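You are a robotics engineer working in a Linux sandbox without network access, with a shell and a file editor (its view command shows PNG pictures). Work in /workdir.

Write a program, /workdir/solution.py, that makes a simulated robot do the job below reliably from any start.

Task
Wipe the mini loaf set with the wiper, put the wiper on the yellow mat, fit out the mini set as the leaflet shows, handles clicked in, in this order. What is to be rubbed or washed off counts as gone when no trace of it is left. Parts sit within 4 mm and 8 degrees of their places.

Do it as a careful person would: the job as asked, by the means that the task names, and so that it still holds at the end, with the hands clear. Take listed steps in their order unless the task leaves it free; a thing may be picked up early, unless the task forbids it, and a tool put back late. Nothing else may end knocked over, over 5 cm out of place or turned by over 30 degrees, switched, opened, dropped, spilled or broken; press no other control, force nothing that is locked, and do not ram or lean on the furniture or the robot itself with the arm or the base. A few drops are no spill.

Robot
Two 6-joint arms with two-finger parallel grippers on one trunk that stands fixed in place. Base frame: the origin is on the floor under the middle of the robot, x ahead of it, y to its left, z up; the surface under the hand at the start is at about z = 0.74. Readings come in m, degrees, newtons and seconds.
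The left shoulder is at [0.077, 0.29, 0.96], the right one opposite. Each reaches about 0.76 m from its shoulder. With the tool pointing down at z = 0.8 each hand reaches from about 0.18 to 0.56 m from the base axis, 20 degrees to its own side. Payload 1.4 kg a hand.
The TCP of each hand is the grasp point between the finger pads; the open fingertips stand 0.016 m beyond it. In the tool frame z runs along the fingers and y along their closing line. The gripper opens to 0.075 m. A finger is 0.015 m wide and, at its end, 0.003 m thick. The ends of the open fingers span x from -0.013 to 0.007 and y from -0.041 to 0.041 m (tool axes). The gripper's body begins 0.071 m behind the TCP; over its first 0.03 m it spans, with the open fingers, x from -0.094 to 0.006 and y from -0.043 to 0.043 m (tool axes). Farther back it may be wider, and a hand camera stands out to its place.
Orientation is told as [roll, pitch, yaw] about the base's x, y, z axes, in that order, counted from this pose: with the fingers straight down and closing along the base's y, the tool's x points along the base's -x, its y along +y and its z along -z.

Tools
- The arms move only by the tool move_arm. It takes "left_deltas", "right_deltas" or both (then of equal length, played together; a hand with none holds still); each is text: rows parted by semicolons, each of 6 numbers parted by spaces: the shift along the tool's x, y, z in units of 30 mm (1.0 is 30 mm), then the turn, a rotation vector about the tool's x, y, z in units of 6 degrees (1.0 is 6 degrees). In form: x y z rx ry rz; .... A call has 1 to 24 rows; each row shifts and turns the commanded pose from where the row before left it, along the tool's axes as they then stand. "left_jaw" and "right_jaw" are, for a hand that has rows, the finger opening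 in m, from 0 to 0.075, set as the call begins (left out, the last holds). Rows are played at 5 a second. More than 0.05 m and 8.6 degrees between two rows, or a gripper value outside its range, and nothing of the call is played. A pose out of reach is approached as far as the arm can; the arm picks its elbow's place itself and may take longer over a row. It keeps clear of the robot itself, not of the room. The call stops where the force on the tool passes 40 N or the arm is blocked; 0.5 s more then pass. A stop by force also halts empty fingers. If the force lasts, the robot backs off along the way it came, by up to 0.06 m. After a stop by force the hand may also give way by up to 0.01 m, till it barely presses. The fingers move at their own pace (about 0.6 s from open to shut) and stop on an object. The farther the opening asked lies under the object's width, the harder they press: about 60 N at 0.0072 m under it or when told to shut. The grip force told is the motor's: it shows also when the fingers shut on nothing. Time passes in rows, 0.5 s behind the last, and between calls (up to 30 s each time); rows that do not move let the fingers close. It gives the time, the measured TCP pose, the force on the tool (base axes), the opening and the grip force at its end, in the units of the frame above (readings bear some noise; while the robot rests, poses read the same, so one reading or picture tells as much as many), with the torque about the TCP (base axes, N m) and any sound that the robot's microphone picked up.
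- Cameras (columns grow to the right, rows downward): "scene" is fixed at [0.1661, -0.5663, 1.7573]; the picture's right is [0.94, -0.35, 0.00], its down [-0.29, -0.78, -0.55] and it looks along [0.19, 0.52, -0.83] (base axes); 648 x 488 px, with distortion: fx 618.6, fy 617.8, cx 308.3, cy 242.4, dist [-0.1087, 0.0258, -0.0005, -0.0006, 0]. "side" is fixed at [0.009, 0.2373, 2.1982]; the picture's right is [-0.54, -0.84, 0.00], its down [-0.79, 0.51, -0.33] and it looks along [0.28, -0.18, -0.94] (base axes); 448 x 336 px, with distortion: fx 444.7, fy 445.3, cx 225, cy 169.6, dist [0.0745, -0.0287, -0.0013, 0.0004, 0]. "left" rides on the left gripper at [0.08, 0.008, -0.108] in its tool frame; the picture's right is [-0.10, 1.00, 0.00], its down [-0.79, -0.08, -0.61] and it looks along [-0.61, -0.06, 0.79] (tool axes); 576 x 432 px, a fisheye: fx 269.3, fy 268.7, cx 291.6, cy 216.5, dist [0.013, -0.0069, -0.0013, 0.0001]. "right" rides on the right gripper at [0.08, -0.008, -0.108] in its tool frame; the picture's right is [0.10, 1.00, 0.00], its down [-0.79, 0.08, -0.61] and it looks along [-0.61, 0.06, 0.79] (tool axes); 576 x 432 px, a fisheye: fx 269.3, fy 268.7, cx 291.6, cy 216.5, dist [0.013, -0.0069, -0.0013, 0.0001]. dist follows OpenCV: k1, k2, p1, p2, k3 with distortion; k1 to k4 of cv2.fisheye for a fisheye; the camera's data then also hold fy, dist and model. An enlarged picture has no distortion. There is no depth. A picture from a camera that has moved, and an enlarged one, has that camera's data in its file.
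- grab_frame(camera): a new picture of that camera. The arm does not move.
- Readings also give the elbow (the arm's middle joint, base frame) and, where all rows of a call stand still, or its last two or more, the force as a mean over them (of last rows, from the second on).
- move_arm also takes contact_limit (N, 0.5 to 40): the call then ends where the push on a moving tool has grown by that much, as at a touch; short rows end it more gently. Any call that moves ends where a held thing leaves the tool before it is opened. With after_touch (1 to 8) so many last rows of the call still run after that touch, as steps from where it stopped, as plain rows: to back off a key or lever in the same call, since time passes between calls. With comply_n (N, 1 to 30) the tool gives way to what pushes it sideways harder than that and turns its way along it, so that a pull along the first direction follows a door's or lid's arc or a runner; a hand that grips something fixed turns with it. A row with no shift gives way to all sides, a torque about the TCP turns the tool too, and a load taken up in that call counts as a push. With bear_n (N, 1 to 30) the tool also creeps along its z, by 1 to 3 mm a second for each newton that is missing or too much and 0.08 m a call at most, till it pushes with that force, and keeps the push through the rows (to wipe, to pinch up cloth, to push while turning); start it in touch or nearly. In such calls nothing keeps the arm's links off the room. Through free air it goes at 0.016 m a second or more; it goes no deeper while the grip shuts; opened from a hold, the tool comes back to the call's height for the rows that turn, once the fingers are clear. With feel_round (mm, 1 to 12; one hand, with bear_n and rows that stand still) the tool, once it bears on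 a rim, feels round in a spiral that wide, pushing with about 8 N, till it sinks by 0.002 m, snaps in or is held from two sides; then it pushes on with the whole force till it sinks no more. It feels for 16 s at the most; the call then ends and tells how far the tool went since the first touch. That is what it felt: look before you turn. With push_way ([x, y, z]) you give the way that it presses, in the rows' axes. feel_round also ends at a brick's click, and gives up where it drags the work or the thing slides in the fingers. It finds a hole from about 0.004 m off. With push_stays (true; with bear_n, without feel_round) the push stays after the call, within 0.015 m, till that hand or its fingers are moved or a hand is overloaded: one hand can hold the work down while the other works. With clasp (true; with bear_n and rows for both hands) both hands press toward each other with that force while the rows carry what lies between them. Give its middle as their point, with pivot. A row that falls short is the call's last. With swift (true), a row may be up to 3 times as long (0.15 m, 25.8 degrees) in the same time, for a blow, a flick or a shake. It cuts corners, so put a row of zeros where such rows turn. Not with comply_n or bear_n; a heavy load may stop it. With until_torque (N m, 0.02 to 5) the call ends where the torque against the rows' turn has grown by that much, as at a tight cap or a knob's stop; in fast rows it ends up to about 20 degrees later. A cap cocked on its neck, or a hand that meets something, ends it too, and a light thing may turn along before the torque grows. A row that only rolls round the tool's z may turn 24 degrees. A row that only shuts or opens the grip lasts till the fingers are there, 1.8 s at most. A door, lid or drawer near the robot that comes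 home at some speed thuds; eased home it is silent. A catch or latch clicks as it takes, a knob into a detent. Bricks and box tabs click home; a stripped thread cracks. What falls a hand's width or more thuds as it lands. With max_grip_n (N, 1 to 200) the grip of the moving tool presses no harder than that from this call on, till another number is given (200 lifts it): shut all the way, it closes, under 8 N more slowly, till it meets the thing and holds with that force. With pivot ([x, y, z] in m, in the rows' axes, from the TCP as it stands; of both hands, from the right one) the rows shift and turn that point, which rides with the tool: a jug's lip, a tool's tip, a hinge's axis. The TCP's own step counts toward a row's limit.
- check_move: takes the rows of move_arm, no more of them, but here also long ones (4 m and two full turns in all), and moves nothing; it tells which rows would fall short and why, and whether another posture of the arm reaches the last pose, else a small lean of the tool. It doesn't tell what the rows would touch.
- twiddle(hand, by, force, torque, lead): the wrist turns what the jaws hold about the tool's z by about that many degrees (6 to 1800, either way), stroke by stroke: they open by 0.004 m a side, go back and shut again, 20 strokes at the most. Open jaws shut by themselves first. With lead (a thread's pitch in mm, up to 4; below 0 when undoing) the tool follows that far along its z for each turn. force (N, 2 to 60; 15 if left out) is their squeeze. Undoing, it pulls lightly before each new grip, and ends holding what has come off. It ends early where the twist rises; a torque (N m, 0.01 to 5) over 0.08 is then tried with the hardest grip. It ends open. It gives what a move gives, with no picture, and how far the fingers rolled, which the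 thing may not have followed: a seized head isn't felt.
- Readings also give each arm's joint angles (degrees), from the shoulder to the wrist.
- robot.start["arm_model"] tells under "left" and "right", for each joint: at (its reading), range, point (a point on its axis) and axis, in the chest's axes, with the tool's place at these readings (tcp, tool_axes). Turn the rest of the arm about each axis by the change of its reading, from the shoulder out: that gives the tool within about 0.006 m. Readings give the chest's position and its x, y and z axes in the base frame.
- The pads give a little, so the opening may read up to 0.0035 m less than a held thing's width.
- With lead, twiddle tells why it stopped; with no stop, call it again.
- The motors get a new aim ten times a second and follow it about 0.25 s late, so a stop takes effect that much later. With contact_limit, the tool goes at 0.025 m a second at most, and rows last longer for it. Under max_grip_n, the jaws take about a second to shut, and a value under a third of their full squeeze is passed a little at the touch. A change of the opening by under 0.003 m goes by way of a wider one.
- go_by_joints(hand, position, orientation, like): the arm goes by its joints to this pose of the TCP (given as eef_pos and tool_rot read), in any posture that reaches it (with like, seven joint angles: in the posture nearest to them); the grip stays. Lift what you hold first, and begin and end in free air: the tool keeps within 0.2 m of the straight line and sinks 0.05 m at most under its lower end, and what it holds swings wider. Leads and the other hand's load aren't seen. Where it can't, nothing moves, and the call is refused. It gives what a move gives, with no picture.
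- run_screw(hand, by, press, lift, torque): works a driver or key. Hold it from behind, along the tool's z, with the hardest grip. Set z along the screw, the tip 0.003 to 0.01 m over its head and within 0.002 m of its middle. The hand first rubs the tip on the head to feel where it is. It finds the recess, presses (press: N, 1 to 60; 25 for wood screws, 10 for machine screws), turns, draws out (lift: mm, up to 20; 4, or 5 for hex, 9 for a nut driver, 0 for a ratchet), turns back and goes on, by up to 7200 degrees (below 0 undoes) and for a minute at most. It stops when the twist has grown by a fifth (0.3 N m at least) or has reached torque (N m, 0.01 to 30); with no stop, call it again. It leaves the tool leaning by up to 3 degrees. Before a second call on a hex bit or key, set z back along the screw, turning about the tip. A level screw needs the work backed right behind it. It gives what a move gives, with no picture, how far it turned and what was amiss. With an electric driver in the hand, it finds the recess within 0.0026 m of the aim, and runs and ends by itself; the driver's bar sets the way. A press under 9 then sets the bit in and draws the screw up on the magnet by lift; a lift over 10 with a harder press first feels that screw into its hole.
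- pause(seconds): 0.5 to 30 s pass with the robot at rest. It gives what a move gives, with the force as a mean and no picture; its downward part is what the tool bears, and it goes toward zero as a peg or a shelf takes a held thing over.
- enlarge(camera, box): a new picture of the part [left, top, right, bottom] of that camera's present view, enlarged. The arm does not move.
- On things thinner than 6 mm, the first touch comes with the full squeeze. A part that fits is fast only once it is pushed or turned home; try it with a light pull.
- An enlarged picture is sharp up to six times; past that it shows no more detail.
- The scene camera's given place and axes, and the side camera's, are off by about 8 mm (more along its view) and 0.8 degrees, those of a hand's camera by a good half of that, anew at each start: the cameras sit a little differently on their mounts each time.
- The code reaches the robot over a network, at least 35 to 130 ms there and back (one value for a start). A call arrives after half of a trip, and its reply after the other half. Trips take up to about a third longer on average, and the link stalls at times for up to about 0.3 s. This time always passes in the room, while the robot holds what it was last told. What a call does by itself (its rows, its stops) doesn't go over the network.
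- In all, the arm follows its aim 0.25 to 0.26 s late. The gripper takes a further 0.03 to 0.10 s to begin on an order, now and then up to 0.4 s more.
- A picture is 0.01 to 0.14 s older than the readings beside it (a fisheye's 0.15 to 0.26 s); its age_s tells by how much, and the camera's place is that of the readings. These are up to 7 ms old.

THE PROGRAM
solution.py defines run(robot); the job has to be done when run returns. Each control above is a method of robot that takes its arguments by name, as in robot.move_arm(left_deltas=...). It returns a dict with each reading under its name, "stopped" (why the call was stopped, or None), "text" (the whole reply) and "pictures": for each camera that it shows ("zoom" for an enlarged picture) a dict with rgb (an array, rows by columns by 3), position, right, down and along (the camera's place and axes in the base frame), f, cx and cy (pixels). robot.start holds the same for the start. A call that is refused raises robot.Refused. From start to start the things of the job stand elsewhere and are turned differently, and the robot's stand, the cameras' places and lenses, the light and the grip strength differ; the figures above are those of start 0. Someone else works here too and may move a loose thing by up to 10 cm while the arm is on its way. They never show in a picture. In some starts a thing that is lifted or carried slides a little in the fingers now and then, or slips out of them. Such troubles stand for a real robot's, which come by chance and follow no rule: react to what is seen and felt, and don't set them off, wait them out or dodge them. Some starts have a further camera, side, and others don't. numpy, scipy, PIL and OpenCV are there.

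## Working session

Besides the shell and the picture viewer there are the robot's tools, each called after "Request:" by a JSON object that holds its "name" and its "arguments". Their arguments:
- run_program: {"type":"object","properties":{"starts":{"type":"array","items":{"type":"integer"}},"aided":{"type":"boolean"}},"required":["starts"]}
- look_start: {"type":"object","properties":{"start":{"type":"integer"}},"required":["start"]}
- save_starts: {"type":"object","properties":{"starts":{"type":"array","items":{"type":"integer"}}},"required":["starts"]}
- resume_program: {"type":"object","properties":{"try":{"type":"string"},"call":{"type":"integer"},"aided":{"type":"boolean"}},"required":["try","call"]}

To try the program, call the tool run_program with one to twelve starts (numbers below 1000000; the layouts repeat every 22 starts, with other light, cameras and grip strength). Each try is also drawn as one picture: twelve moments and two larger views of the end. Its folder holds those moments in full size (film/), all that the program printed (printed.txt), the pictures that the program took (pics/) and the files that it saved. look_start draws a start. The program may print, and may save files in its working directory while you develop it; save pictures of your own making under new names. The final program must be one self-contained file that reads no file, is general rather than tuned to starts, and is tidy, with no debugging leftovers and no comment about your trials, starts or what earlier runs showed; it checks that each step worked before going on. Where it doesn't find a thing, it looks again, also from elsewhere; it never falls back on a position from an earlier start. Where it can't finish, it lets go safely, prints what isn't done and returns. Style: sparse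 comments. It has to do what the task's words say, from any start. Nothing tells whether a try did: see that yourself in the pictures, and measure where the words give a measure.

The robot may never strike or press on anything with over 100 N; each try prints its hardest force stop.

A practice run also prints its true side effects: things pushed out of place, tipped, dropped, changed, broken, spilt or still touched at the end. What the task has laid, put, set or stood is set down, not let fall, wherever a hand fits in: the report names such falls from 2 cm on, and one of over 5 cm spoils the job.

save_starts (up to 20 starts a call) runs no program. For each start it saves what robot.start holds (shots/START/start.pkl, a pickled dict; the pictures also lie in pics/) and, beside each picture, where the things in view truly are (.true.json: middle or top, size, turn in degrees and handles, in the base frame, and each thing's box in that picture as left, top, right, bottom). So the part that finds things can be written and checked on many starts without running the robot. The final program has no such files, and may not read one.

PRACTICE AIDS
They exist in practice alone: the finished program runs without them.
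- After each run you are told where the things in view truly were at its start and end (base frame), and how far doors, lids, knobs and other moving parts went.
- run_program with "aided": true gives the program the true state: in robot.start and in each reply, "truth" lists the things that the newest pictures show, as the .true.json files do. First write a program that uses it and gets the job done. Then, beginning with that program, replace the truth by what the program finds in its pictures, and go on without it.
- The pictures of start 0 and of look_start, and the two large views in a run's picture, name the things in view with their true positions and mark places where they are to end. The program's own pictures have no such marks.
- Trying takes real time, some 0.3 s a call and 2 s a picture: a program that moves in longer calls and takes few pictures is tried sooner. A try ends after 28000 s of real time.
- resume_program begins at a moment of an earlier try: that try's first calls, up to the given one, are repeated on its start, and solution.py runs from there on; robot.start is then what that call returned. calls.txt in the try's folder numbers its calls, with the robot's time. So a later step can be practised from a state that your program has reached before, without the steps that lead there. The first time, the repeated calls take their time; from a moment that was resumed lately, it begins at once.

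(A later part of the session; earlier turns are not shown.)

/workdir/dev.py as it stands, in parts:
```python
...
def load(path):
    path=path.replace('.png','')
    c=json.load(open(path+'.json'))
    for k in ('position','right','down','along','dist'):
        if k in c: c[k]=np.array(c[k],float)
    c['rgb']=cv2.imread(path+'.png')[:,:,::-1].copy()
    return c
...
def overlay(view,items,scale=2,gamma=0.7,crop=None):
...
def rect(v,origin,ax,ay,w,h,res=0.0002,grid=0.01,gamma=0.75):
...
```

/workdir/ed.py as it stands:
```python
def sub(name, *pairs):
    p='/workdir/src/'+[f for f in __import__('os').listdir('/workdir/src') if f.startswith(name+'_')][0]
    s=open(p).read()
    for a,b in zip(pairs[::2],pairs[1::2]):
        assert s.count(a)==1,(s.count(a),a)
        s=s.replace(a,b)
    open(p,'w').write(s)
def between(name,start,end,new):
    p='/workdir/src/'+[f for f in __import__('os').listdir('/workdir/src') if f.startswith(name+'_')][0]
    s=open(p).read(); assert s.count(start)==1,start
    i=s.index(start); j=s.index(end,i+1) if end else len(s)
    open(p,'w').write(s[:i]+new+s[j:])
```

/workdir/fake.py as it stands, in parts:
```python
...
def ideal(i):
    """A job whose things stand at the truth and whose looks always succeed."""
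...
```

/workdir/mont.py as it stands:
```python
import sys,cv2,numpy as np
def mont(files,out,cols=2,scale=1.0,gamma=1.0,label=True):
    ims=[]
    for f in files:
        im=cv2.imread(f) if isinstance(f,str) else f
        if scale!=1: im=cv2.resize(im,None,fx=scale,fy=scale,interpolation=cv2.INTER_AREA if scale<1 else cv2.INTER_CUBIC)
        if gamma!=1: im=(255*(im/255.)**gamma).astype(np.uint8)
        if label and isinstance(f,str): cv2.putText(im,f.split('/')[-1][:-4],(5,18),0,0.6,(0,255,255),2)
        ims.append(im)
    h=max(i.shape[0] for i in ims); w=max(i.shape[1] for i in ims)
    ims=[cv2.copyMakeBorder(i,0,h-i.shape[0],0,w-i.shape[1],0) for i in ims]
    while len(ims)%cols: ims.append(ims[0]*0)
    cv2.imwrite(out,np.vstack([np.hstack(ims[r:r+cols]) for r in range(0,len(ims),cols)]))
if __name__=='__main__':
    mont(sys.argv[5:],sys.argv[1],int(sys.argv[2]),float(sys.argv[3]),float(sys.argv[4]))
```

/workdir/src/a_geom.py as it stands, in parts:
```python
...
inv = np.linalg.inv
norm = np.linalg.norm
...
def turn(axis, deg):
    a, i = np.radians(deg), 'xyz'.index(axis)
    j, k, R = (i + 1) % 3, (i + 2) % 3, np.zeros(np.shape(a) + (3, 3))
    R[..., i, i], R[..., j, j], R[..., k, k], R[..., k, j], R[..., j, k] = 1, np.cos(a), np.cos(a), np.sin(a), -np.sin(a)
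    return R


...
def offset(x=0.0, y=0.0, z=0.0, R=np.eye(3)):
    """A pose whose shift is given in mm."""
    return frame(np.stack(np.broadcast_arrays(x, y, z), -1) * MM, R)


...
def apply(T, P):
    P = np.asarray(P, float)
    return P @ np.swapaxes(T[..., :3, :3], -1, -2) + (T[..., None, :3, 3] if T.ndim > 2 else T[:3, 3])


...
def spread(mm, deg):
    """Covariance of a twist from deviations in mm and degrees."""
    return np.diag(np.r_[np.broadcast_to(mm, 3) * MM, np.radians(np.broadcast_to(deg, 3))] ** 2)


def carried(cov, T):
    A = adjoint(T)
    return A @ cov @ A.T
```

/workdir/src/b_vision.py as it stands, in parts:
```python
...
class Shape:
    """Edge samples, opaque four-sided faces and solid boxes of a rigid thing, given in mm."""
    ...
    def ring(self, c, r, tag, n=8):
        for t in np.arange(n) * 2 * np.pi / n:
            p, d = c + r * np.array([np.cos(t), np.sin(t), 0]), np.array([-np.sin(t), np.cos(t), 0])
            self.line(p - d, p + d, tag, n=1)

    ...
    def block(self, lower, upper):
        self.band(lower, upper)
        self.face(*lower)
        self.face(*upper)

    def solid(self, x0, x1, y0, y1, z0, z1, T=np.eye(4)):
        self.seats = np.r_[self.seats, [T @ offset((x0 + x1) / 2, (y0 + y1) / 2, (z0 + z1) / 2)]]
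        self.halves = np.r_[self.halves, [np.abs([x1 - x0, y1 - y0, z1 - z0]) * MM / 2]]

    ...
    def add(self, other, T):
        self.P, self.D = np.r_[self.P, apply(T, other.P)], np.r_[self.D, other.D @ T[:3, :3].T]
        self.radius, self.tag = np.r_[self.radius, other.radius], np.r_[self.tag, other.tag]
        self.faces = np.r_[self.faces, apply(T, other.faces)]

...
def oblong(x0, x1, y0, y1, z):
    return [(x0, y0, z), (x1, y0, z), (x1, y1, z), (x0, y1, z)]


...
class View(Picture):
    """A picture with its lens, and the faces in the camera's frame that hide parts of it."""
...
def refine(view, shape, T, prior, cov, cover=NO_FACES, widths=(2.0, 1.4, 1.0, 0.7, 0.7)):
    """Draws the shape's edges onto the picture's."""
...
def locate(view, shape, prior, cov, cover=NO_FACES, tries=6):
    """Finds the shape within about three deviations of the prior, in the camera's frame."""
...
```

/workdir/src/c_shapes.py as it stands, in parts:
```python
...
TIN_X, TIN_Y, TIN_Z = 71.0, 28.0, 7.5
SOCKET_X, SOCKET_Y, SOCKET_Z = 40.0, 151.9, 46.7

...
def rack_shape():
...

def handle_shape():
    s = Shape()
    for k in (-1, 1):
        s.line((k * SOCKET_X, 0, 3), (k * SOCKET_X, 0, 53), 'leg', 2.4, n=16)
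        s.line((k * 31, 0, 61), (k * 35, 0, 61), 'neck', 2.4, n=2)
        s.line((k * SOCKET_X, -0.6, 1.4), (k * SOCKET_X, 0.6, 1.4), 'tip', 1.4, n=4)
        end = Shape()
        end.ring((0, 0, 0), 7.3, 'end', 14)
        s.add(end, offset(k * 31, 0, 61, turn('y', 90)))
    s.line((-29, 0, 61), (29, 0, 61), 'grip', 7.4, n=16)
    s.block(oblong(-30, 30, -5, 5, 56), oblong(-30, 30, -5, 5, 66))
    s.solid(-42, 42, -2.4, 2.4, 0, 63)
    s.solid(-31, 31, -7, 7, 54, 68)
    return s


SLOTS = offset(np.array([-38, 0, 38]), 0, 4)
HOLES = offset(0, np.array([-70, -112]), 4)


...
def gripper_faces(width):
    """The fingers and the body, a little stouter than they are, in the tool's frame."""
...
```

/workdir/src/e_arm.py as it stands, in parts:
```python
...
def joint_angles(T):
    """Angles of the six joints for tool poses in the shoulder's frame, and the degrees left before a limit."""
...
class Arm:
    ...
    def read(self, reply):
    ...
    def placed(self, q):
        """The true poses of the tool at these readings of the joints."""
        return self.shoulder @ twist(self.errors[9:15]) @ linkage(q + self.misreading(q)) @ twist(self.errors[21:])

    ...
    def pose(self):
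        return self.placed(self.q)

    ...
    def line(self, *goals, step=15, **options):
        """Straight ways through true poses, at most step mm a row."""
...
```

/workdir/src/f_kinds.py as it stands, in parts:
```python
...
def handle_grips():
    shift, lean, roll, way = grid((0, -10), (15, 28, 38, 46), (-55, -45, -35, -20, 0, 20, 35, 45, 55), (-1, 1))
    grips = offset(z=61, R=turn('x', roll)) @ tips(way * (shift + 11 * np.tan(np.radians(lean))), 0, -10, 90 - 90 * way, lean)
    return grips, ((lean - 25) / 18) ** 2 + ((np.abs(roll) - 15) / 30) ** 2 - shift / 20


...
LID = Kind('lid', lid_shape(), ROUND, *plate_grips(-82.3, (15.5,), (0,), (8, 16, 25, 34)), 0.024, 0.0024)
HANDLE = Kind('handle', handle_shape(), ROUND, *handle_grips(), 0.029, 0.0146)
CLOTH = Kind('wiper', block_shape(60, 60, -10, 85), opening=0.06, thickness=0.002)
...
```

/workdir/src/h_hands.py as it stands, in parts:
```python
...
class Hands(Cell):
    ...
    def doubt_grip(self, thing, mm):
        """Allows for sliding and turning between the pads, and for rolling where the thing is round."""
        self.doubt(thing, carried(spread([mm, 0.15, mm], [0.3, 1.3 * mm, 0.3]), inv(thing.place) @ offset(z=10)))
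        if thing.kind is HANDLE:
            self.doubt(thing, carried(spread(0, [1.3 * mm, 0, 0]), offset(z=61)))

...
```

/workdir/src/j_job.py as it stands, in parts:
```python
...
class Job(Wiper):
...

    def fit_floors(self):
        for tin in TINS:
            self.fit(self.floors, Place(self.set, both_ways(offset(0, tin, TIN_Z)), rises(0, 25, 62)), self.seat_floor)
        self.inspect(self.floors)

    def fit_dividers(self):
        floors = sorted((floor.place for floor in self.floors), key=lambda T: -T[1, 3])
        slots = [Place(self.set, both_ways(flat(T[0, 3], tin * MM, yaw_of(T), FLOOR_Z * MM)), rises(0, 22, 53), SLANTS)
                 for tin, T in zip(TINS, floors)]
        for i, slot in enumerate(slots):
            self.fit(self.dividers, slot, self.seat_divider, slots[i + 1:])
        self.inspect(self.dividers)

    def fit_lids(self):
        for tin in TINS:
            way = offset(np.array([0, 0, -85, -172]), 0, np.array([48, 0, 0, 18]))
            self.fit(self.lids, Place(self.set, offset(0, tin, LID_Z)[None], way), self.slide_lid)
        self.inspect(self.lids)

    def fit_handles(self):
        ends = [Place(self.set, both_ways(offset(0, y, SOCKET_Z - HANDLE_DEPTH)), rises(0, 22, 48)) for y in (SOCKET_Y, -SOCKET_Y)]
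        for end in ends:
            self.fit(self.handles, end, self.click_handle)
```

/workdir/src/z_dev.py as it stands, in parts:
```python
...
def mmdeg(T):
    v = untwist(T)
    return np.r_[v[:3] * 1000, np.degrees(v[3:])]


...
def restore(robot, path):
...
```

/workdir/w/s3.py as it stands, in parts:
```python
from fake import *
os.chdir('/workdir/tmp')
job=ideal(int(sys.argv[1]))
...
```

View /workdir/runs/017_start20/film.png

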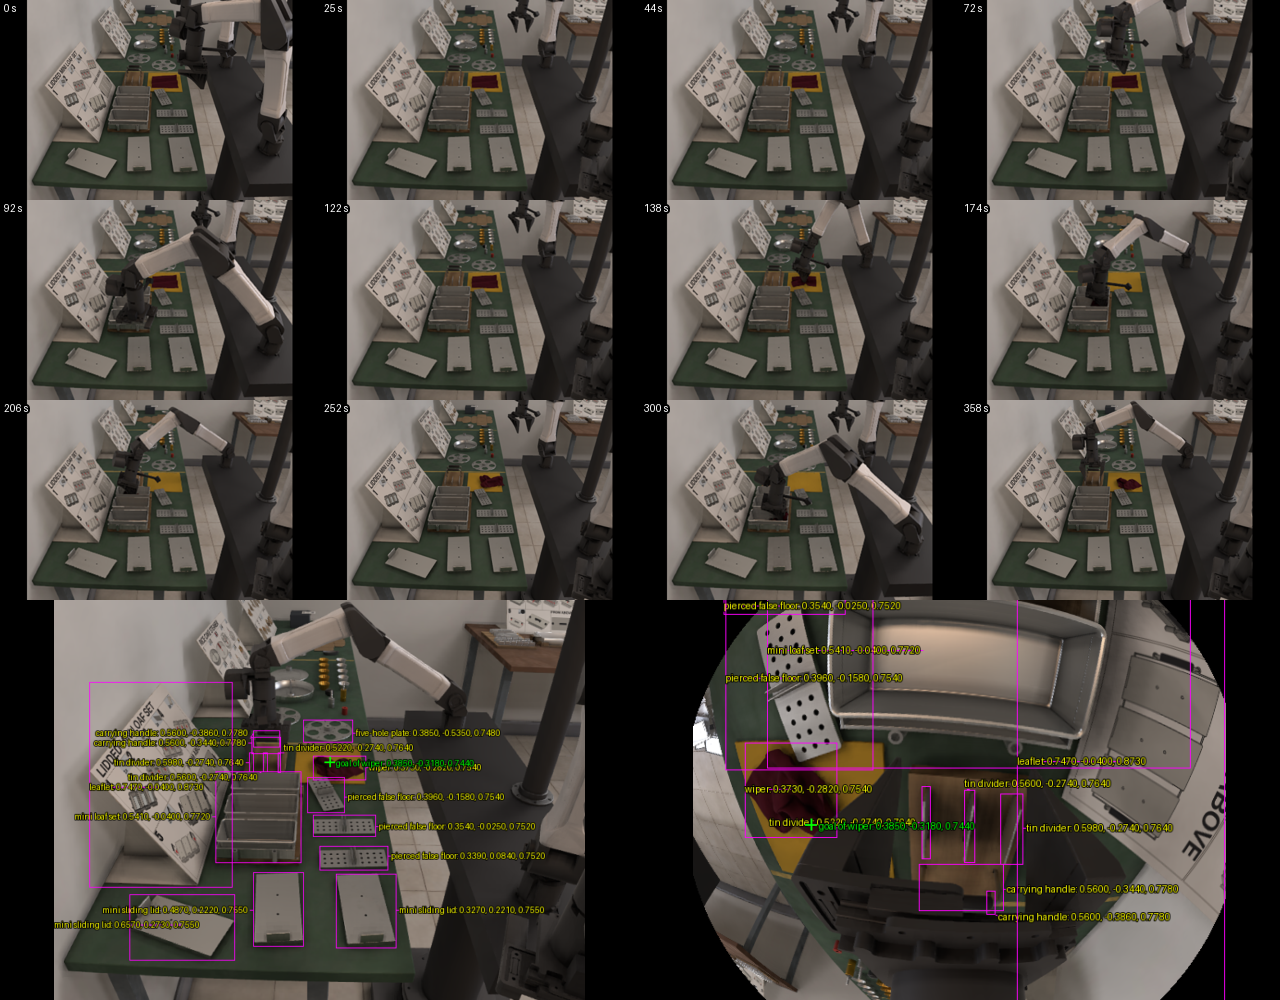

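```bash
cd /workdir && cat > w/h1.py <<'EOF'
from fake import *
import itertools
def shape(xe=31,re=7.3,xc=31,rg=7.4,zb=61,rl=2.4,zt=1.4,rt=1.4):
    s = Shape()
    for k in (-1, 1):
        s.line((k * SOCKET_X, 0, 4), (k * SOCKET_X, 0, 53), 'leg', rl, n=16)
        s.line((k * SOCKET_X, -0.6, zt), (k * SOCKET_X, 0.6, zt), 'tip', rt, n=4)
        for x,r,tag in ((xe,re,'end'),(xc,rg,'ch')):
            end = Shape(); end.ring((0, 0, 0), r, tag, 14); s.add(end, offset(k * x, 0, zb, turn('y', 90)))
    s.line((-28, 0, zb), (28, 0, zb), 'grip', rg, n=16)
    s.block(oblong(-30, 30, -5, 5, zb-5), oblong(-30, 30, -5, 5, zb+5))
    return s
job=restore(None,'017_start7/ck27.pkl')
arm=job.right
res=[]
out=[]
for n,T0,w in ((31,job.handles[1].pose,0.029),(84,job.handles[0].pose,0.029),(40,job.set.pose@offset(0,SOCKET_Y,SOCKET_Z+25),0.014)):
    f=sorted(glob.glob('runs/017_start7/pics/*.png'))
    import re as R_
    # pictures are numbered in order; find by the log's call number
    calls=[l.split() for l in open('runs/017_start7/calls.txt')]
    k=sum(1 for c in calls[:n] if c[3] in('grab_frame','enlarge'))
    cand=[x for x in f if os.path.basename(x).startswith('%03d'%k)]
    v=View(load(cand[0])); 
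    q=joint_angles(inv(arm.shoulder)@v.told@inv(arm.mount))[0]
    v.cover=apply(inv(arm.eye),gripper_faces(w))
    cam=arm.placed(q)@arm.eye
    s=shape()
    fit=locate(v,s,inv(cam)@T0,spread(8,4))
    print(n,cand,fit.score)
    res.append((v,fit.T))
def score(**k):
    s=shape(**k); t=0
    for v,T in res:
        f=refine(v,s,T,T,spread(2,2),widths=(3,2,1.4,1,0.7,0.7)); t+=f.score
    return t/len(res)
p=dict(xe=32.5,re=5.8,xc=31,rg=7.4,zb=61,rl=2.4,zt=1.4,rt=1.4)
for it in range(3):
    for k in p:
        vals=p[k]+np.array([-1.2,-0.8,-0.4,-0.2,0,0.2,0.4,0.8,1.2])*(0.4 if k in('rl','rg','rt') else 1)
        sc=[score(**{**p,k:x}) for x in vals]; p[k]=round(float(vals[np.argmax(sc)]),2)
    print(p,max(sc))
s=shape(**p)
cv2.imwrite('tmp/a.png',np.hstack([overlay(v,[(s,refine(v,s,T,T,spread(2,2),widths=(3,2,1.4,1,.7,.7)).T,(0,0,255))],scale=1) for v,T in res]))
EOF
./py w/h1.py
cat > w/p1.py <<'EOF'
from fake import *
import io,contextlib
os.chdir('/workdir/tmp')
for i in map(int,sys.argv[1:]):
    job=ideal(i); f=io.StringIO()
    import dev; dev.LOG=f
    try:
        for st in ('fit_floors','fit_dividers','fit_lids','fit_handles'): getattr(job,st)()
        r='ok'
    except Stuck as e: r=str(e)
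    L=[l.split('ROUTE ')[1] for l in f.getvalue().split('\n') if 'ROUTE' in l and 'none' not in l]
    print(i,r,' | '.join('%s %s %.1f%s'%(l.replace('false ','').split()[0][:3],l.replace('false ','').split()[1][0],min(eval(l[l.index('['):l.index(']')+1].replace('inf','99'))),'*' if 'stand' in l else '') for l in L))
EOF
(./py w/p1.py 0 1 2 3 4 5 6 7 8 9 10 > tmp/p1a.txt &  ./py w/p1.py 11 12 13 14 15 16 17 18 19 20 21 > tmp/p1b.txt; wait); cat tmp/p1a.txt tmp/p1b.txt
```

```text
0 ok flo l 0.3 | flo l 4.1 | flo r 0.7 | div r 11.1* | div l 2.0 | div r 4.1 | div r 7.5 | lid l 7.4* | lid l 1.1 | lid l 6.5* | lid r 0.1 | lid l 6.6* | lid r 0.1 | han r 1.0 | han r 0.1
1 ok flo l 0.3 | flo l 1.5 | flo r 1.7 | div r 11.6* | div l 3.6 | div r 6.4 | div r 7.4 | lid l 6.6* | lid l 0.2 | lid l 6.6* | lid l 0.3 | lid l 10.5* | lid r 0.1 | han r 2.3 | han r 0.1
2 no way to bring a lid flo l 0.3 | flo l 1.5 | flo r 1.7 | div r 11.6* | div l 3.6 | div r 6.4 | div r 7.4 | lid l 6.6* | lid l 0.2 | lid l 6.5* | lid l 0.3
3 ok flo l 0.3 | flo l 1.5 | flo r 1.7 | div r 11.6* | div l 3.6 | div r 6.4 | div r 7.4 | lid l 0.3 | lid l 6.5* | lid l 0.3 | lid l 6.6* | lid r 0.1 | han r 2.3 | han r 0.1
4 ok flo l 0.3 | flo l 4.1 | flo r 0.7 | div r 11.1* | div l 2.0 | div r 4.1 | div r 7.5 | lid l 8.0* | lid r 1.8 | lid l 6.4* | lid r 0.1 | lid l 6.5* | lid r 0.1 | han r 1.0 | han r 0.1
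5 no way to bring a lid flo l 0.3 | flo l 4.1 | flo r 0.7 | div r 11.1* | div l 2.0 | div r 4.1 | div r 7.5 | lid l 8.1* | lid r 1.8 | lid l 6.4* | lid r 0.1
6 ok flo l 0.5 | flo l 0.3 | flo l 3.9 | div l 10.5 | div r 11.0* | div l 2.0 | div r 8.5 | lid l 5.1 | lid l 7.0* | lid l 0.1 | lid l 6.6* | lid r 0.1 | han l 2.3 | han r 0.1
7 ok flo l 0.3 | flo l 1.5 | flo r 1.7 | div r 11.6* | div l 3.6 | div r 6.4 | div r 7.4 | lid l 10.6* | lid l 0.1 | lid l 6.5* | lid l 0.3 | lid l 6.6* | lid r 0.1 | han r 2.3 | han r 0.1
8 no way to bring a lid flo l 0.3 | flo l 1.5 | flo r 1.7 | div r 11.6* | div l 3.6 | div r 6.4 | div r 7.4 | lid l 0.2 | lid l 6.5* | lid l 0.3
9 no way to bring a lid flo l 0.5 | flo l 0.3 | flo l 3.9 | div l 10.5 | div r 11.0* | div l 2.0 | div r 8.5 | lid l 5.1 | lid l 6.5* | lid l 0.3
10 ok flo l 0.3 | flo l 1.5 | flo r 1.7 | div r 11.6* | div l 3.6 | div r 6.4 | div r 7.4 | lid l 10.6* | lid l 0.1 | lid l 6.6* | lid l 0.3 | lid l 6.5* | lid r 0.1 | han r 2.3 | han r 0.1
11 ok flo l 0.8 | flo l 0.3 | flo l 2.2 | div l 5.3 | div r 14.1* | div l 1.1 | div r 13.6 | lid l 1.4 | lid l 6.5* | lid l 0.3 | lid l 8.2* | lid r 0.8 | han l 1.0 | han r 0.1
12 no way to bring a lid flo l 0.8 | flo l 0.3 | flo l 1.7 | div l 5.3 | div r 14.1* | div l 1.1 | div r 13.6 | lid l 1.4 | lid l 6.5* | lid l 0.3
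13 ok flo l 0.3 | flo l 1.5 | flo r 1.7 | div r 11.6* | div l 3.6 | div r 6.4 | div r 7.4 | lid l 10.6* | lid l 0.1 | lid l 6.5* | lid l 0.3 | lid l 6.6* | lid r 0.1 | han r 2.3 | han r 0.1
14 ok flo l 0.3 | flo l 1.5 | flo r 1.7 | div r 11.6* | div l 3.6 | div r 6.4 | div r 7.4 | lid l 10.6* | lid l 0.1 | lid l 6.5* | lid l 0.3 | lid l 6.6* | lid r 0.1 | han r 2.3 | han r 0.1
15 ok flo l 0.3 | flo l 1.5 | flo r 1.7 | div r 11.6* | div l 3.6 | div r 6.4 | div r 7.4 | lid l 7.2* | lid l 0.9 | lid l 6.6* | lid l 0.3 | lid l 6.6* | lid r 0.1 | han r 2.3 | han r 0.1
16 no way to bring a lid flo l 0.3 | flo l 4.1 | flo r 0.7 | div r 11.1* | div l 2.0 | div r 4.1 | div r 7.5 | lid l 8.1* | lid r 1.8 | lid l 6.4* | lid r 0.1
17 ok flo l 0.3 | flo l 4.1 | flo r 0.7 | div r 11.1* | div l 2.0 | div r 4.1 | div r 7.5 | lid l 0.1 | lid l 6.4* | lid r 0.1 | lid l 6.4* | lid r 0.1 | han r 1.0 | han r 0.1
18 ok flo l 0.3 | flo l 4.1 | flo r 0.7 | div r 11.1* | div l 2.0 | div r 4.1 | div r 7.5 | lid l 8.0* | lid r 1.8 | lid l 6.4* | lid r 0.1 | lid l 6.5* | lid r 0.1 | han r 1.0 | han r 0.1
19 no way to bring a lid flo l 0.3 | flo l 1.5 | flo r 1.7 | div r 11.6* | div l 3.6 | div r 6.4 | div r 7.4 | lid l 10.6* | lid l 0.1 | lid l 6.6* | lid l 0.3
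20 no way to bring a lid flo l 1.5 | flo r 1.6 | flo r 0.3 | div r 7.3 | div r 3.8 | div r 8.1 | lid l 7.1* | lid r 0.8 | lid l 6.5* | lid r 0.1
21 ok flo l 0.3 | flo l 1.5 | flo r 1.7 | div r 11.6* | div l 3.6 | div r 6.4 | div r 7.4 | lid l 0.1 | lid l 6.5* | lid l 0.3 | lid l 6.6* | lid r 0.1 | han r 2.3 | han r 0.1Traceback (most recent call last):
  File "/workdir/w/h1.py", line 24, in <module>
    v=View(load(cand[0]));
                ~~~~^^^
IndexError: list index out of range
```

View /workdir/tmp/a.png

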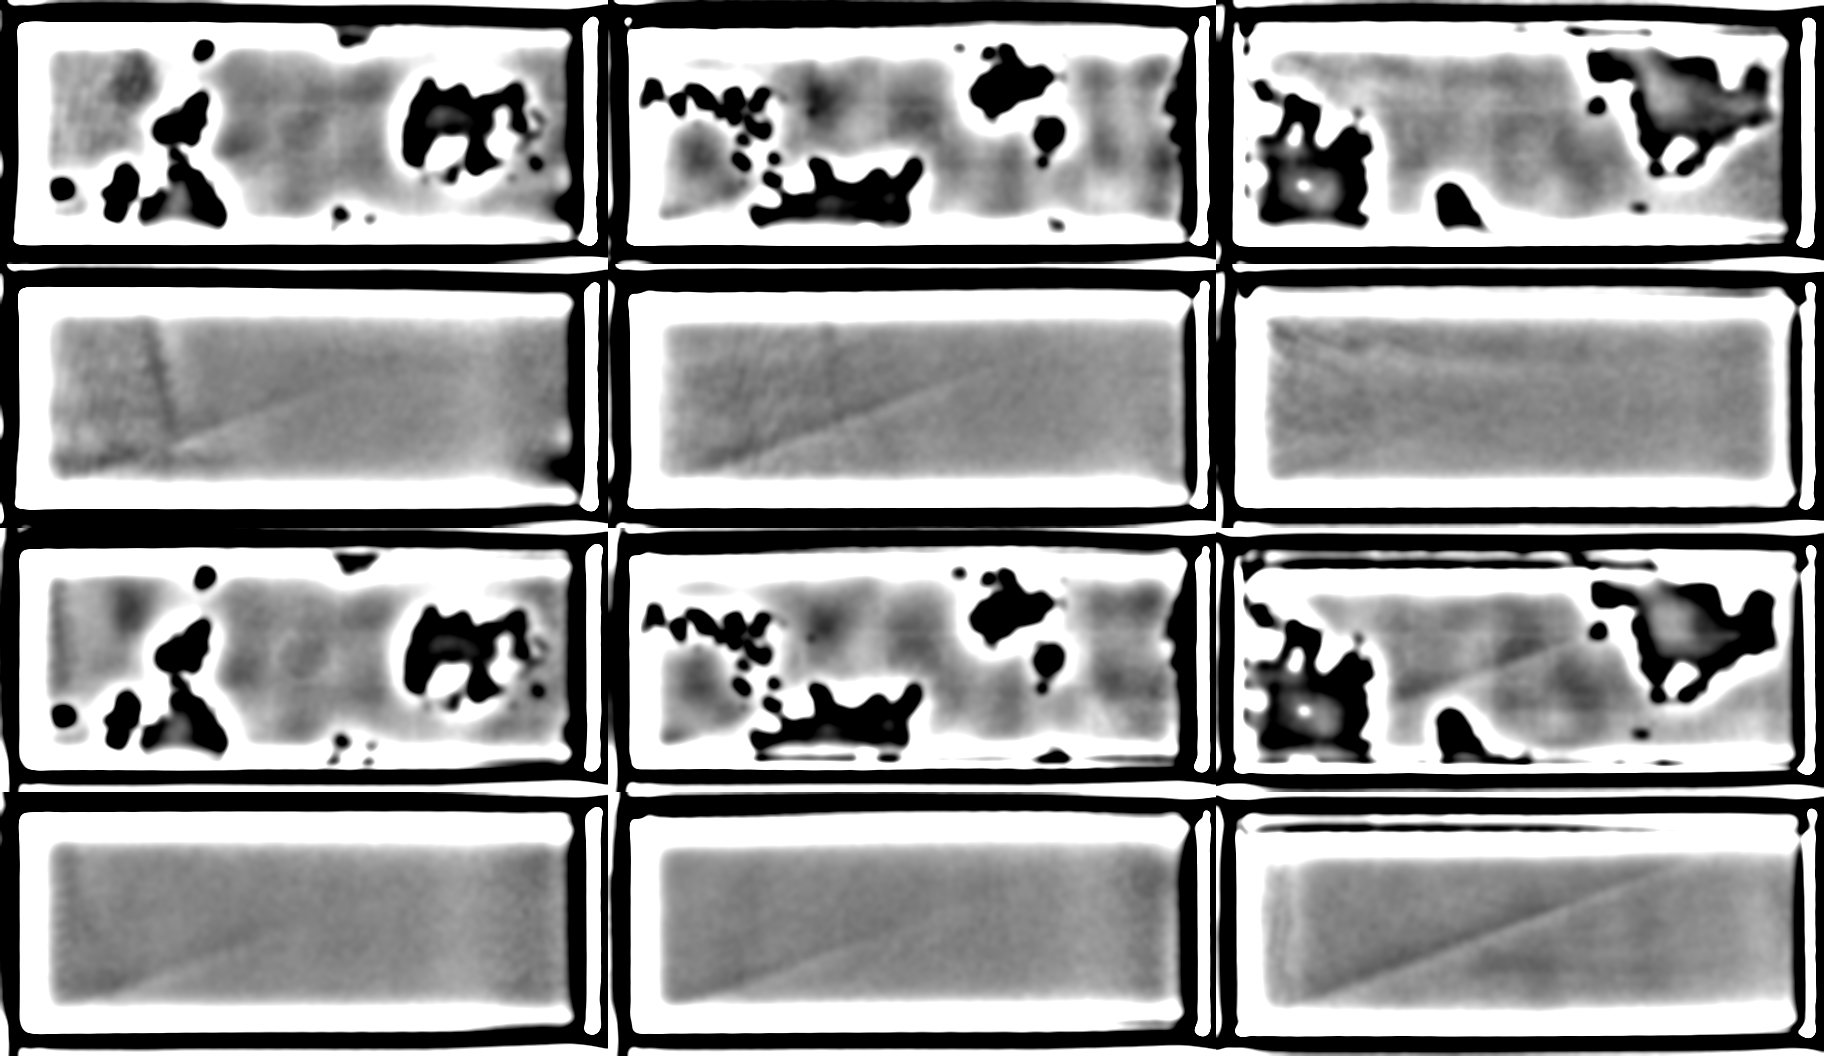

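```bash
cd /workdir && ls runs/017_start7/pics | grep png | tr '\n' ' '; du -sh runs; df -h /workdir | tail -1
```

```text
000_left.png 000_right.png 000_scene.png 000_side.png 007_scene.png 008_zoom.png 010_zoom.png 011_zoom.png 012_zoom.png 014_zoom.png 016_zoom.png 017_side.png 018_zoom.png 023_left.png 027_left.png 033_right.png 037_right.png 041_right.png 042_zoom.png 052_right.png 053_zoom.png 058_zoom.png 059_zoom.png 065_zoom.png 066_zoom.png 073_zoom.png 074_zoom.png 079_zoom.png 080_zoom.png 095_zoom.png 102_right.png 103_zoom.png 105_right.png 106_zoom.png 110_scene.png 111_side.png 115_right.png 118_right.png 122_right.png 125_right.png 130_left.png 131_zoom.png 135_left.png 138_left.png 142_left.png 603M	runs
/dev/vda        252G  2.1G   80G   3% /
```

```bash
cd /workdir && cat >> dev.py <<'EOF'
def shot(run,start,call):
    d=f'/workdir/runs/{run:03d}_start{start}'
    calls=[l.split() for l in open(d+'/calls.txt')]
    k=sum(1 for c in calls[:call] if c[3] in('grab_frame','enlarge'))
    f=[x for x in sorted(glob.glob(d+'/pics/*.png'),key=lambda x:int(os.path.basename(x).split('_')[0])) if not os.path.basename(x).startswith('000')]
    return View(load(f[k-1]))
EOF
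python3 - <<'EOF'
s=open('/workdir/w/h1.py').read()
i=s.index("    f=sorted(glob"); j=s.index("    q=joint_angles")
s=s[:i]+"    v=shot(17,7,n); cand=n\n"+s[j:]
open('/workdir/w/h1.py','w').write(s)
EOF
./py w/h1.py
```

```text
31 31 0.42008046624857137
84 84 0.42463668072875216
40 40 0.5483596829814522
{'xe': 31.3, 're': 5.4, 'xc': 31.2, 'rg': 7.4, 'zb': 60.6, 'rl': 2.4, 'zt': 1.6, 'rt': 1.32} 0.4813960919015415
{'xe': 31.1, 're': 5.6, 'xc': 30.0, 'rg': 7.4, 'zb': 60.6, 'rl': 2.4, 'zt': 1.6, 'rt': 1.32} 0.49265217756495455
{'xe': 30.9, 're': 5.6, 'xc': 28.8, 'rg': 7.4, 'zb': 60.2, 'rl': 2.4, 'zt': 1.6, 'rt': 1.4} 0.5363974185152545
```

View /workdir/tmp/a.png

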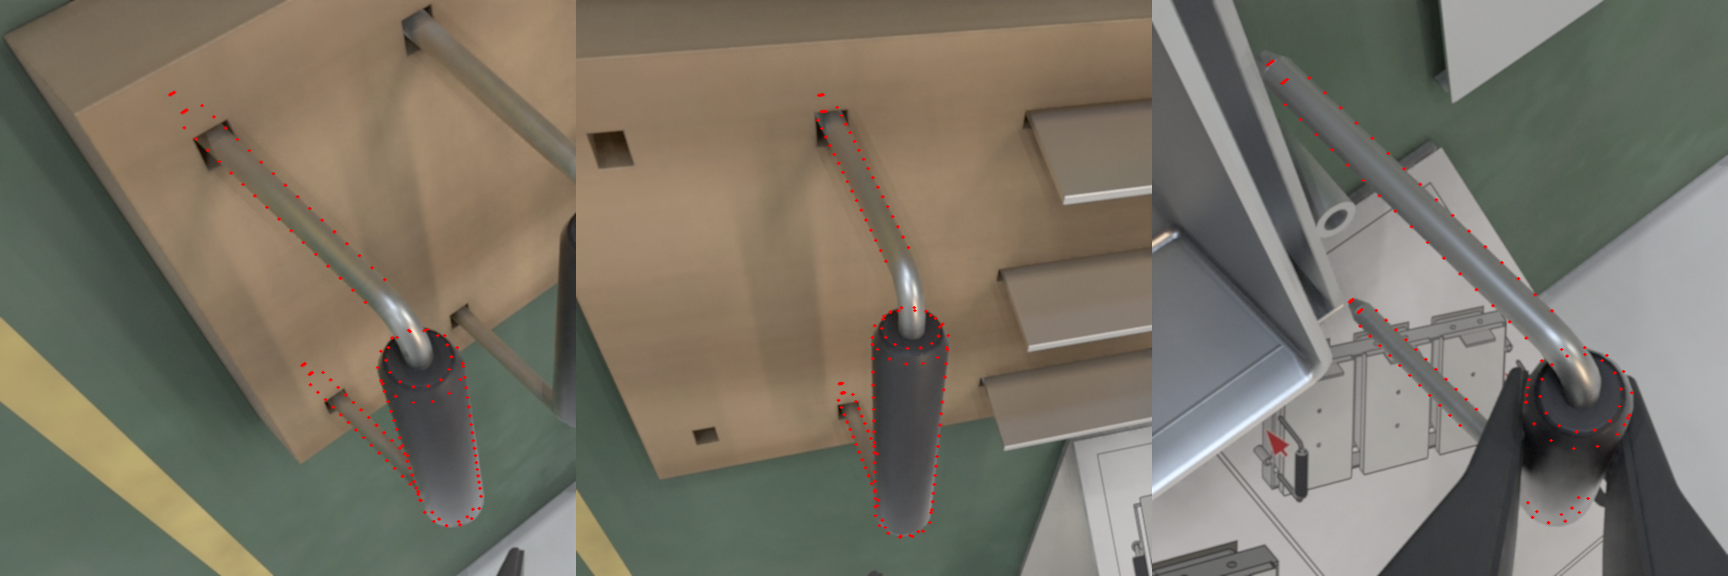

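```bash
cd /workdir && cat > w/h2.py <<'EOF'
from fake import *
out=[]
for run,st,call,ck in ((17,7,10,'ck27'),(17,3,10,'ck26')):
    job=restore(None,'%03d_start%d/%s.pkl'%(run,st,ck))
    v=shot(run,st,call); cam=job.fixed[0].camera
    fit=locate(v,rack_shape(),inv(cam)@job.rack.pose,spread(2,0.3))
    R=cam@fit.T; v.pose=cam
    out.append(rect(v,apply(R,[0,-0.112,0.04]),R[:3,0],R[:3,2],0.11,0.09,res=0.000125,grid=0.005,gamma=0.6))
cv2.imwrite('tmp/a.png',np.hstack(out))
EOF
./py w/h2.py
```

```text
(no output)
```

View /workdir/tmp/a.png

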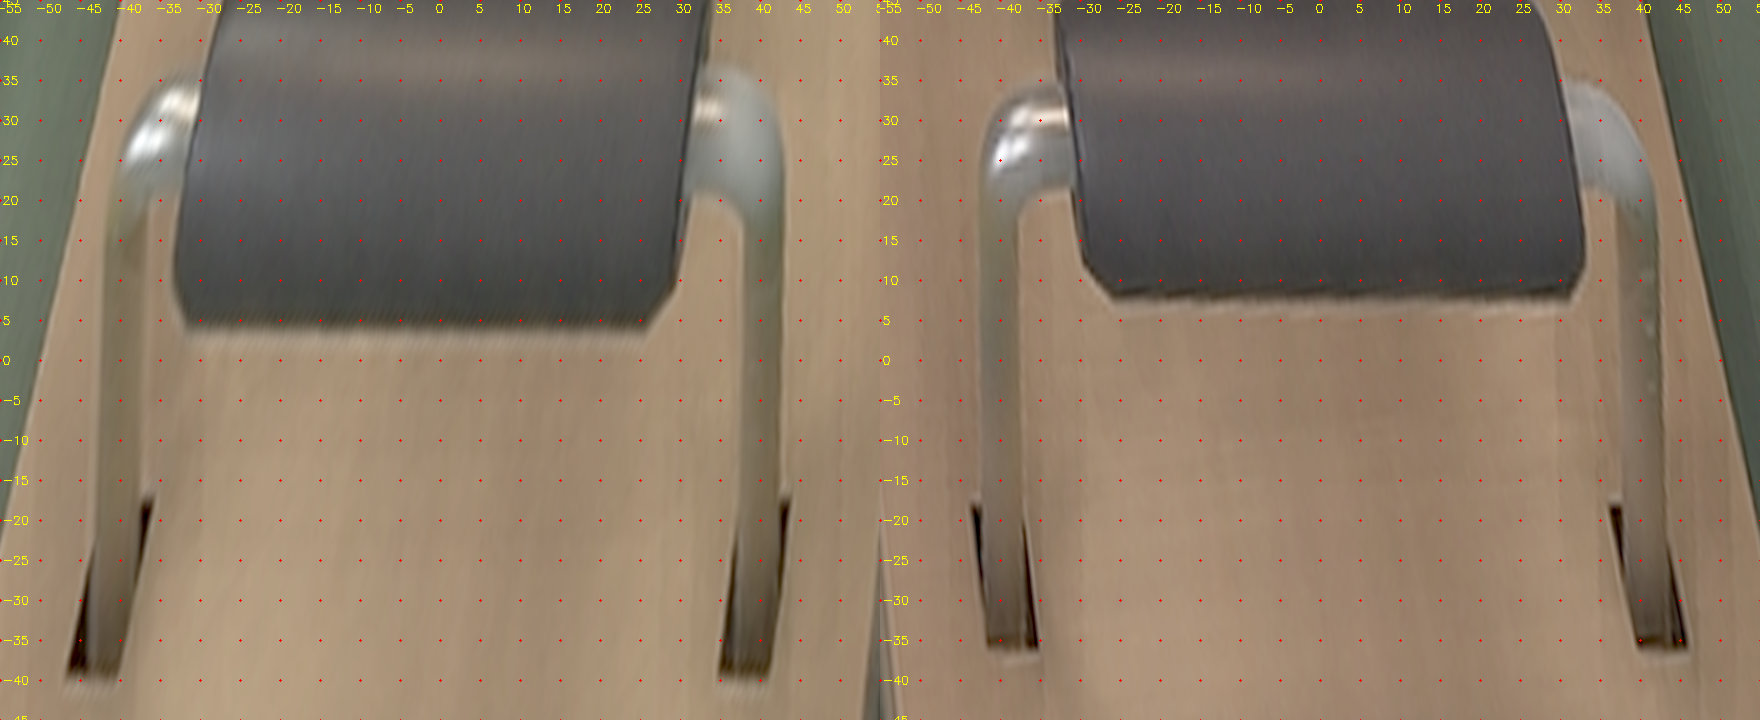

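```bash
cd /workdir && python3 - <<'EOF'
from ed import *
between('c',"def handle_shape","SLOTS =","""def handle_shape():
    s, end = Shape(), Shape()
    end.ring((0, 0, 0), 5.6, 'end', 14)
    for k in (-1, 1):
        s.line((k * SOCKET_X, 0, 4), (k * SOCKET_X, 0, 52), 'leg', 2.45, n=16)
        s.line((k * SOCKET_X, 0, 0.8), (k * SOCKET_X, 0, 2.2), 'tip', 1.6, n=2)
        s.line((k * 31, 0, BAR_Z), (k * 34, 0, BAR_Z), 'neck', 2.45, n=2)
        s.add(end, offset(k * 31, 0, BAR_Z, turn('y', 90)))
    s.line((-28, 0, BAR_Z), (28, 0, BAR_Z), 'grip', 7.4, n=16)
    core = Shape()
    core.block(oblong(-29.5, 29.5, -6.4, 6.4, -3.5), oblong(-29.5, 29.5, -6.4, 6.4, 3.5))
    for roll in (0, 60, 120):
        s.add(core, offset(z=BAR_Z, R=turn('x', roll)))
    s.solid(-42, 42, -2.4, 2.4, 0, 63)
    s.solid(-31, 31, -7, 7, 54, 68)
    return s


""")
sub('c',"SOCKET_X, SOCKET_Y, SOCKET_Z = 40.0, 151.9, 46.7","SOCKET_X, SOCKET_Y, SOCKET_Z, BAR_Z = 40.0, 151.9, 46.7, 60.6")
sub('f',"offset(z=61,","offset(z=BAR_Z,","0.029, 0.0146)","0.029, 0.0146, 0.42)")
sub('h',"offset(z=61)","offset(z=BAR_Z)")
EOF
cat > w/h3.py <<'EOF'
from fake import *
job=restore(None,'017_start7/ck116.pkl'); arm=job.right
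g=HANDLE.grips[np.argmin(norm(apply(HANDLE.grips,[[0,0,0.016]])[:,0]*1000-[-1.41,7.07,53.53],axis=1)+norm(HANDLE.grips[:,:3,2]-[0.62,0.56,-0.56],axis=1))]
out=[]
for n in (39,40,44,57):
    v=shot(17,7,n); v.cover=apply(inv(arm.eye),gripper_faces(0.014))
    cov=carried(spread([2,0.3,2],[0.3,2.6,0.3]),g@offset(z=10))+carried(spread(0,[4,0,0]),offset(z=BAR_Z))+spread(0.3,0.1)
    P=inv(arm.eye)@inv(g)
    f=locate(v,HANDLE.shape,P,cov)
    print(n,round(f.score,2),f.count,round(f.off,1),mmdeg(inv(P)@f.T),np.sqrt(np.diag(f.cov))[:3]*1000)
    out.append(overlay(v,[(HANDLE.shape,f.T,(0,0,255))],scale=1))
cv2.imwrite('tmp/a.png',np.hstack(out[1:]))
EOF
./py w/h3.py
```

```text
39 0.68 88 2.0 [ 2.06 -2.19 -1.86 -4.01 -0.2   0.03] [1.4  0.39 0.3 ]
40 0.69 90 3.3 [ 5.44 -1.28 -2.72 -3.68 -0.28 -0.27] [0.56 0.15 0.11]
44 0.73 69 3.1 [ 4.83 -1.46 -2.52 -3.72 -0.56 -0.16] [0.7  0.19 0.25]
57 0.7 68 3.2 [ 4.96 -1.42 -2.56 -3.73 -0.55 -0.11] [0.71 0.19 0.27]
```

View /workdir/tmp/a.png

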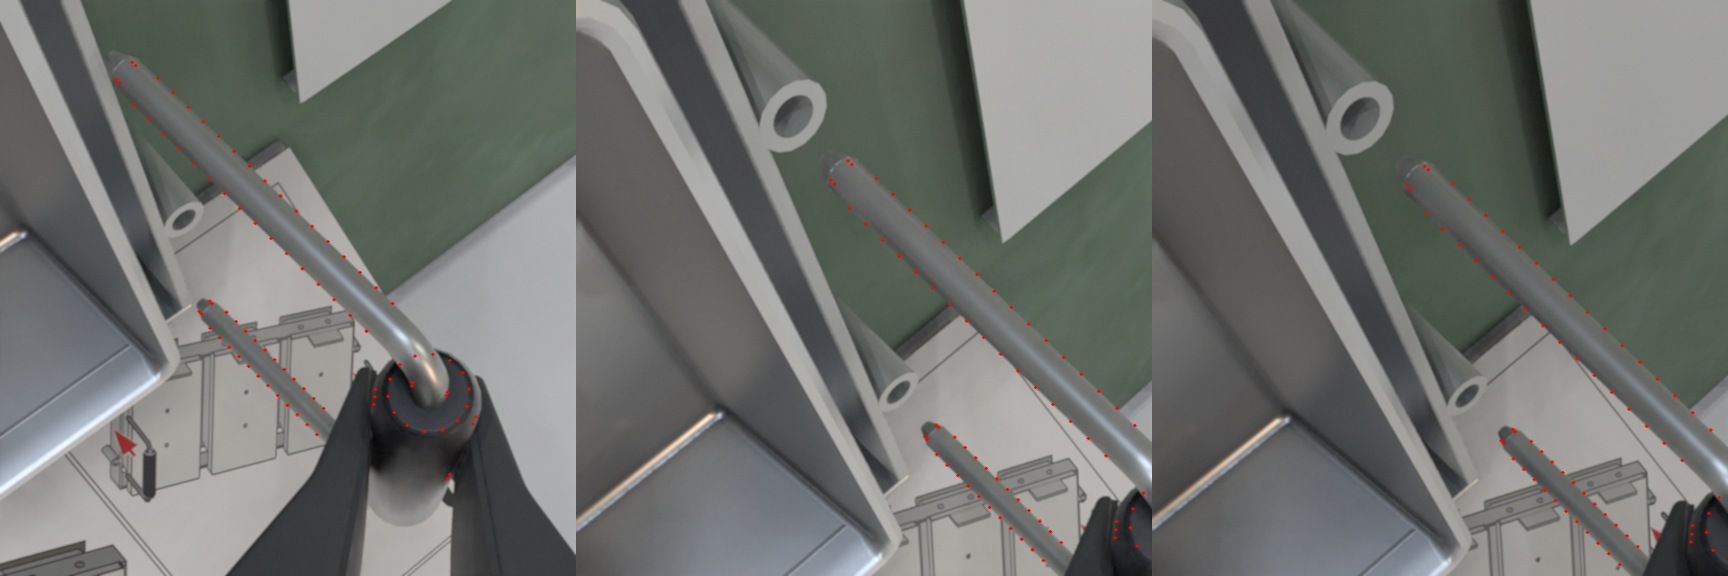

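```bash
cd /workdir && cat > w/h4.py <<'EOF'
from fake import *
def shape(rl=2.45,rt=1.6,zb=60.6,re=5.6,xe=31,far=True):
    s, end = Shape(), Shape()
    end.ring((0, 0, 0), re, 'end', 14)
    ch=Shape(); ch.ring((0,0,0),7.4,'ch',14)
    for k in (-1, 1):
        s.line((k * SOCKET_X, 0, 4), (k * SOCKET_X, 0, 52), 'leg', rl, n=16)
        if rt: s.line((k * SOCKET_X, 0, 0.8), (k * SOCKET_X, 0, 2.2), 'tip', rt, n=2)
        s.add(end, offset(k * xe, 0, zb, turn('y', 90)))
        if far: s.add(ch, offset(k * (xe-2), 0, zb, turn('y', 90)))
    s.line((-28, 0, zb), (28, 0, zb), 'grip', 7.4, n=16)
    core = Shape()
    core.block(oblong(-29.5, 29.5, -6.0, 6.0, -3.3), oblong(-29.5, 29.5, -6.0, 6.0, 3.3))
    for roll in (0, 60, 120): s.add(core, offset(z=zb, R=turn('x', roll)))
    return s
job=restore(None,'017_start7/ck116.pkl'); arm=job.right
g=HANDLE.grips[np.argmin(norm(apply(HANDLE.grips,[[0,0,0.016]])[:,0]*1000-[-1.41,7.07,53.53],axis=1)+norm(HANDLE.grips[:,:3,2]-[0.62,0.56,-0.56],axis=1))]
print('camera in handle',(g@arm.eye)[:3,3]*1000)
V=[shot(17,7,n) for n in (40,44,57)]
out=[]
for k in (dict(),dict(rl=2.3),dict(rl=2.15),dict(rl=2.0),dict(rl=2.3,rt=0),dict(rl=2.3,rt=0,far=False),dict(rl=2.15,rt=1.2)):
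  for v in V[:2]:
    v.cover=apply(inv(arm.eye),gripper_faces(0.014))
    cov=carried(spread([2,0.3,2],[0.3,2.6,0.3]),g@offset(z=10))+carried(spread(0,[4,0,0]),offset(z=BAR_Z))+spread(0.3,0.1)
    P=inv(arm.eye)@inv(g); s=shape(**k)
    f=locate(v,s,P,cov)
    print(k,round(f.score,2),f.count,round(f.off,1),mmdeg(inv(P)@f.T))
    if k==dict(rl=2.15,rt=1.2): out.append(overlay(v,[(s,f.T,(0,0,255))],scale=2,gamma=0.8)[:1000,:1000])
cv2.imwrite('tmp/a.png',np.hstack(out))
EOF
./py w/h4.py
```

```text
camera in handle [-152.53  -32.81   81.12]
{} 0.63 101 3.2 [ 5.37 -1.27 -2.44 -3.61 -0.59 -0.22]
{} 0.71 74 3.0 [ 4.77 -1.47 -2.51 -3.72 -0.52 -0.16]
{'rl': 2.3} 0.57 102 1.5 [-0.85 -2.89 -1.56 -4.06  0.31  0.27]
{'rl': 2.3} 0.68 74 1.6 [-1.59 -3.05 -1.44 -4.03  0.21  0.4 ]
{'rl': 2.15} 0.47 103 3.3 [-6.16 -4.15 -1.02 -4.11  0.6   0.77]
{'rl': 2.15} 0.6 73 4.3 [-9.22 -4.88 -0.12 -4.3   1.25  1.04]
{'rl': 2.0} 0.49 101 1.5 [-0.86 -2.46 -1.6  -3.73  0.19  0.22]
{'rl': 2.0} 0.5 74 1.7 [-0.17 -2.6  -1.39 -3.64 -0.59 -0.19]
{'rl': 2.3, 'rt': 0} 0.62 93 1.5 [-0.92 -2.88 -1.56 -4.02  0.34  0.27]
{'rl': 2.3, 'rt': 0} 0.76 66 1.7 [-1.59 -3.05 -1.42 -4.01  0.17  0.4 ]
{'rl': 2.3, 'rt': 0, 'far': False} 0.7 74 1.7 [-0.78 -2.83 -1.24 -3.9  -0.12  0.28]
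{'rl': 2.3, 'rt': 0, 'far': False} 0.81 61 1.8 [-1.65 -3.06 -1.36 -3.97  0.03  0.42]
{'rl': 2.15, 'rt': 1.2} 0.44 101 1.6 [-1.6  -2.91 -1.49 -3.97  0.29  0.29]
{'rl': 2.15, 'rt': 1.2} 0.58 74 4.6 [-9.42 -4.91 -0.56 -4.18  1.21  1.04]
```

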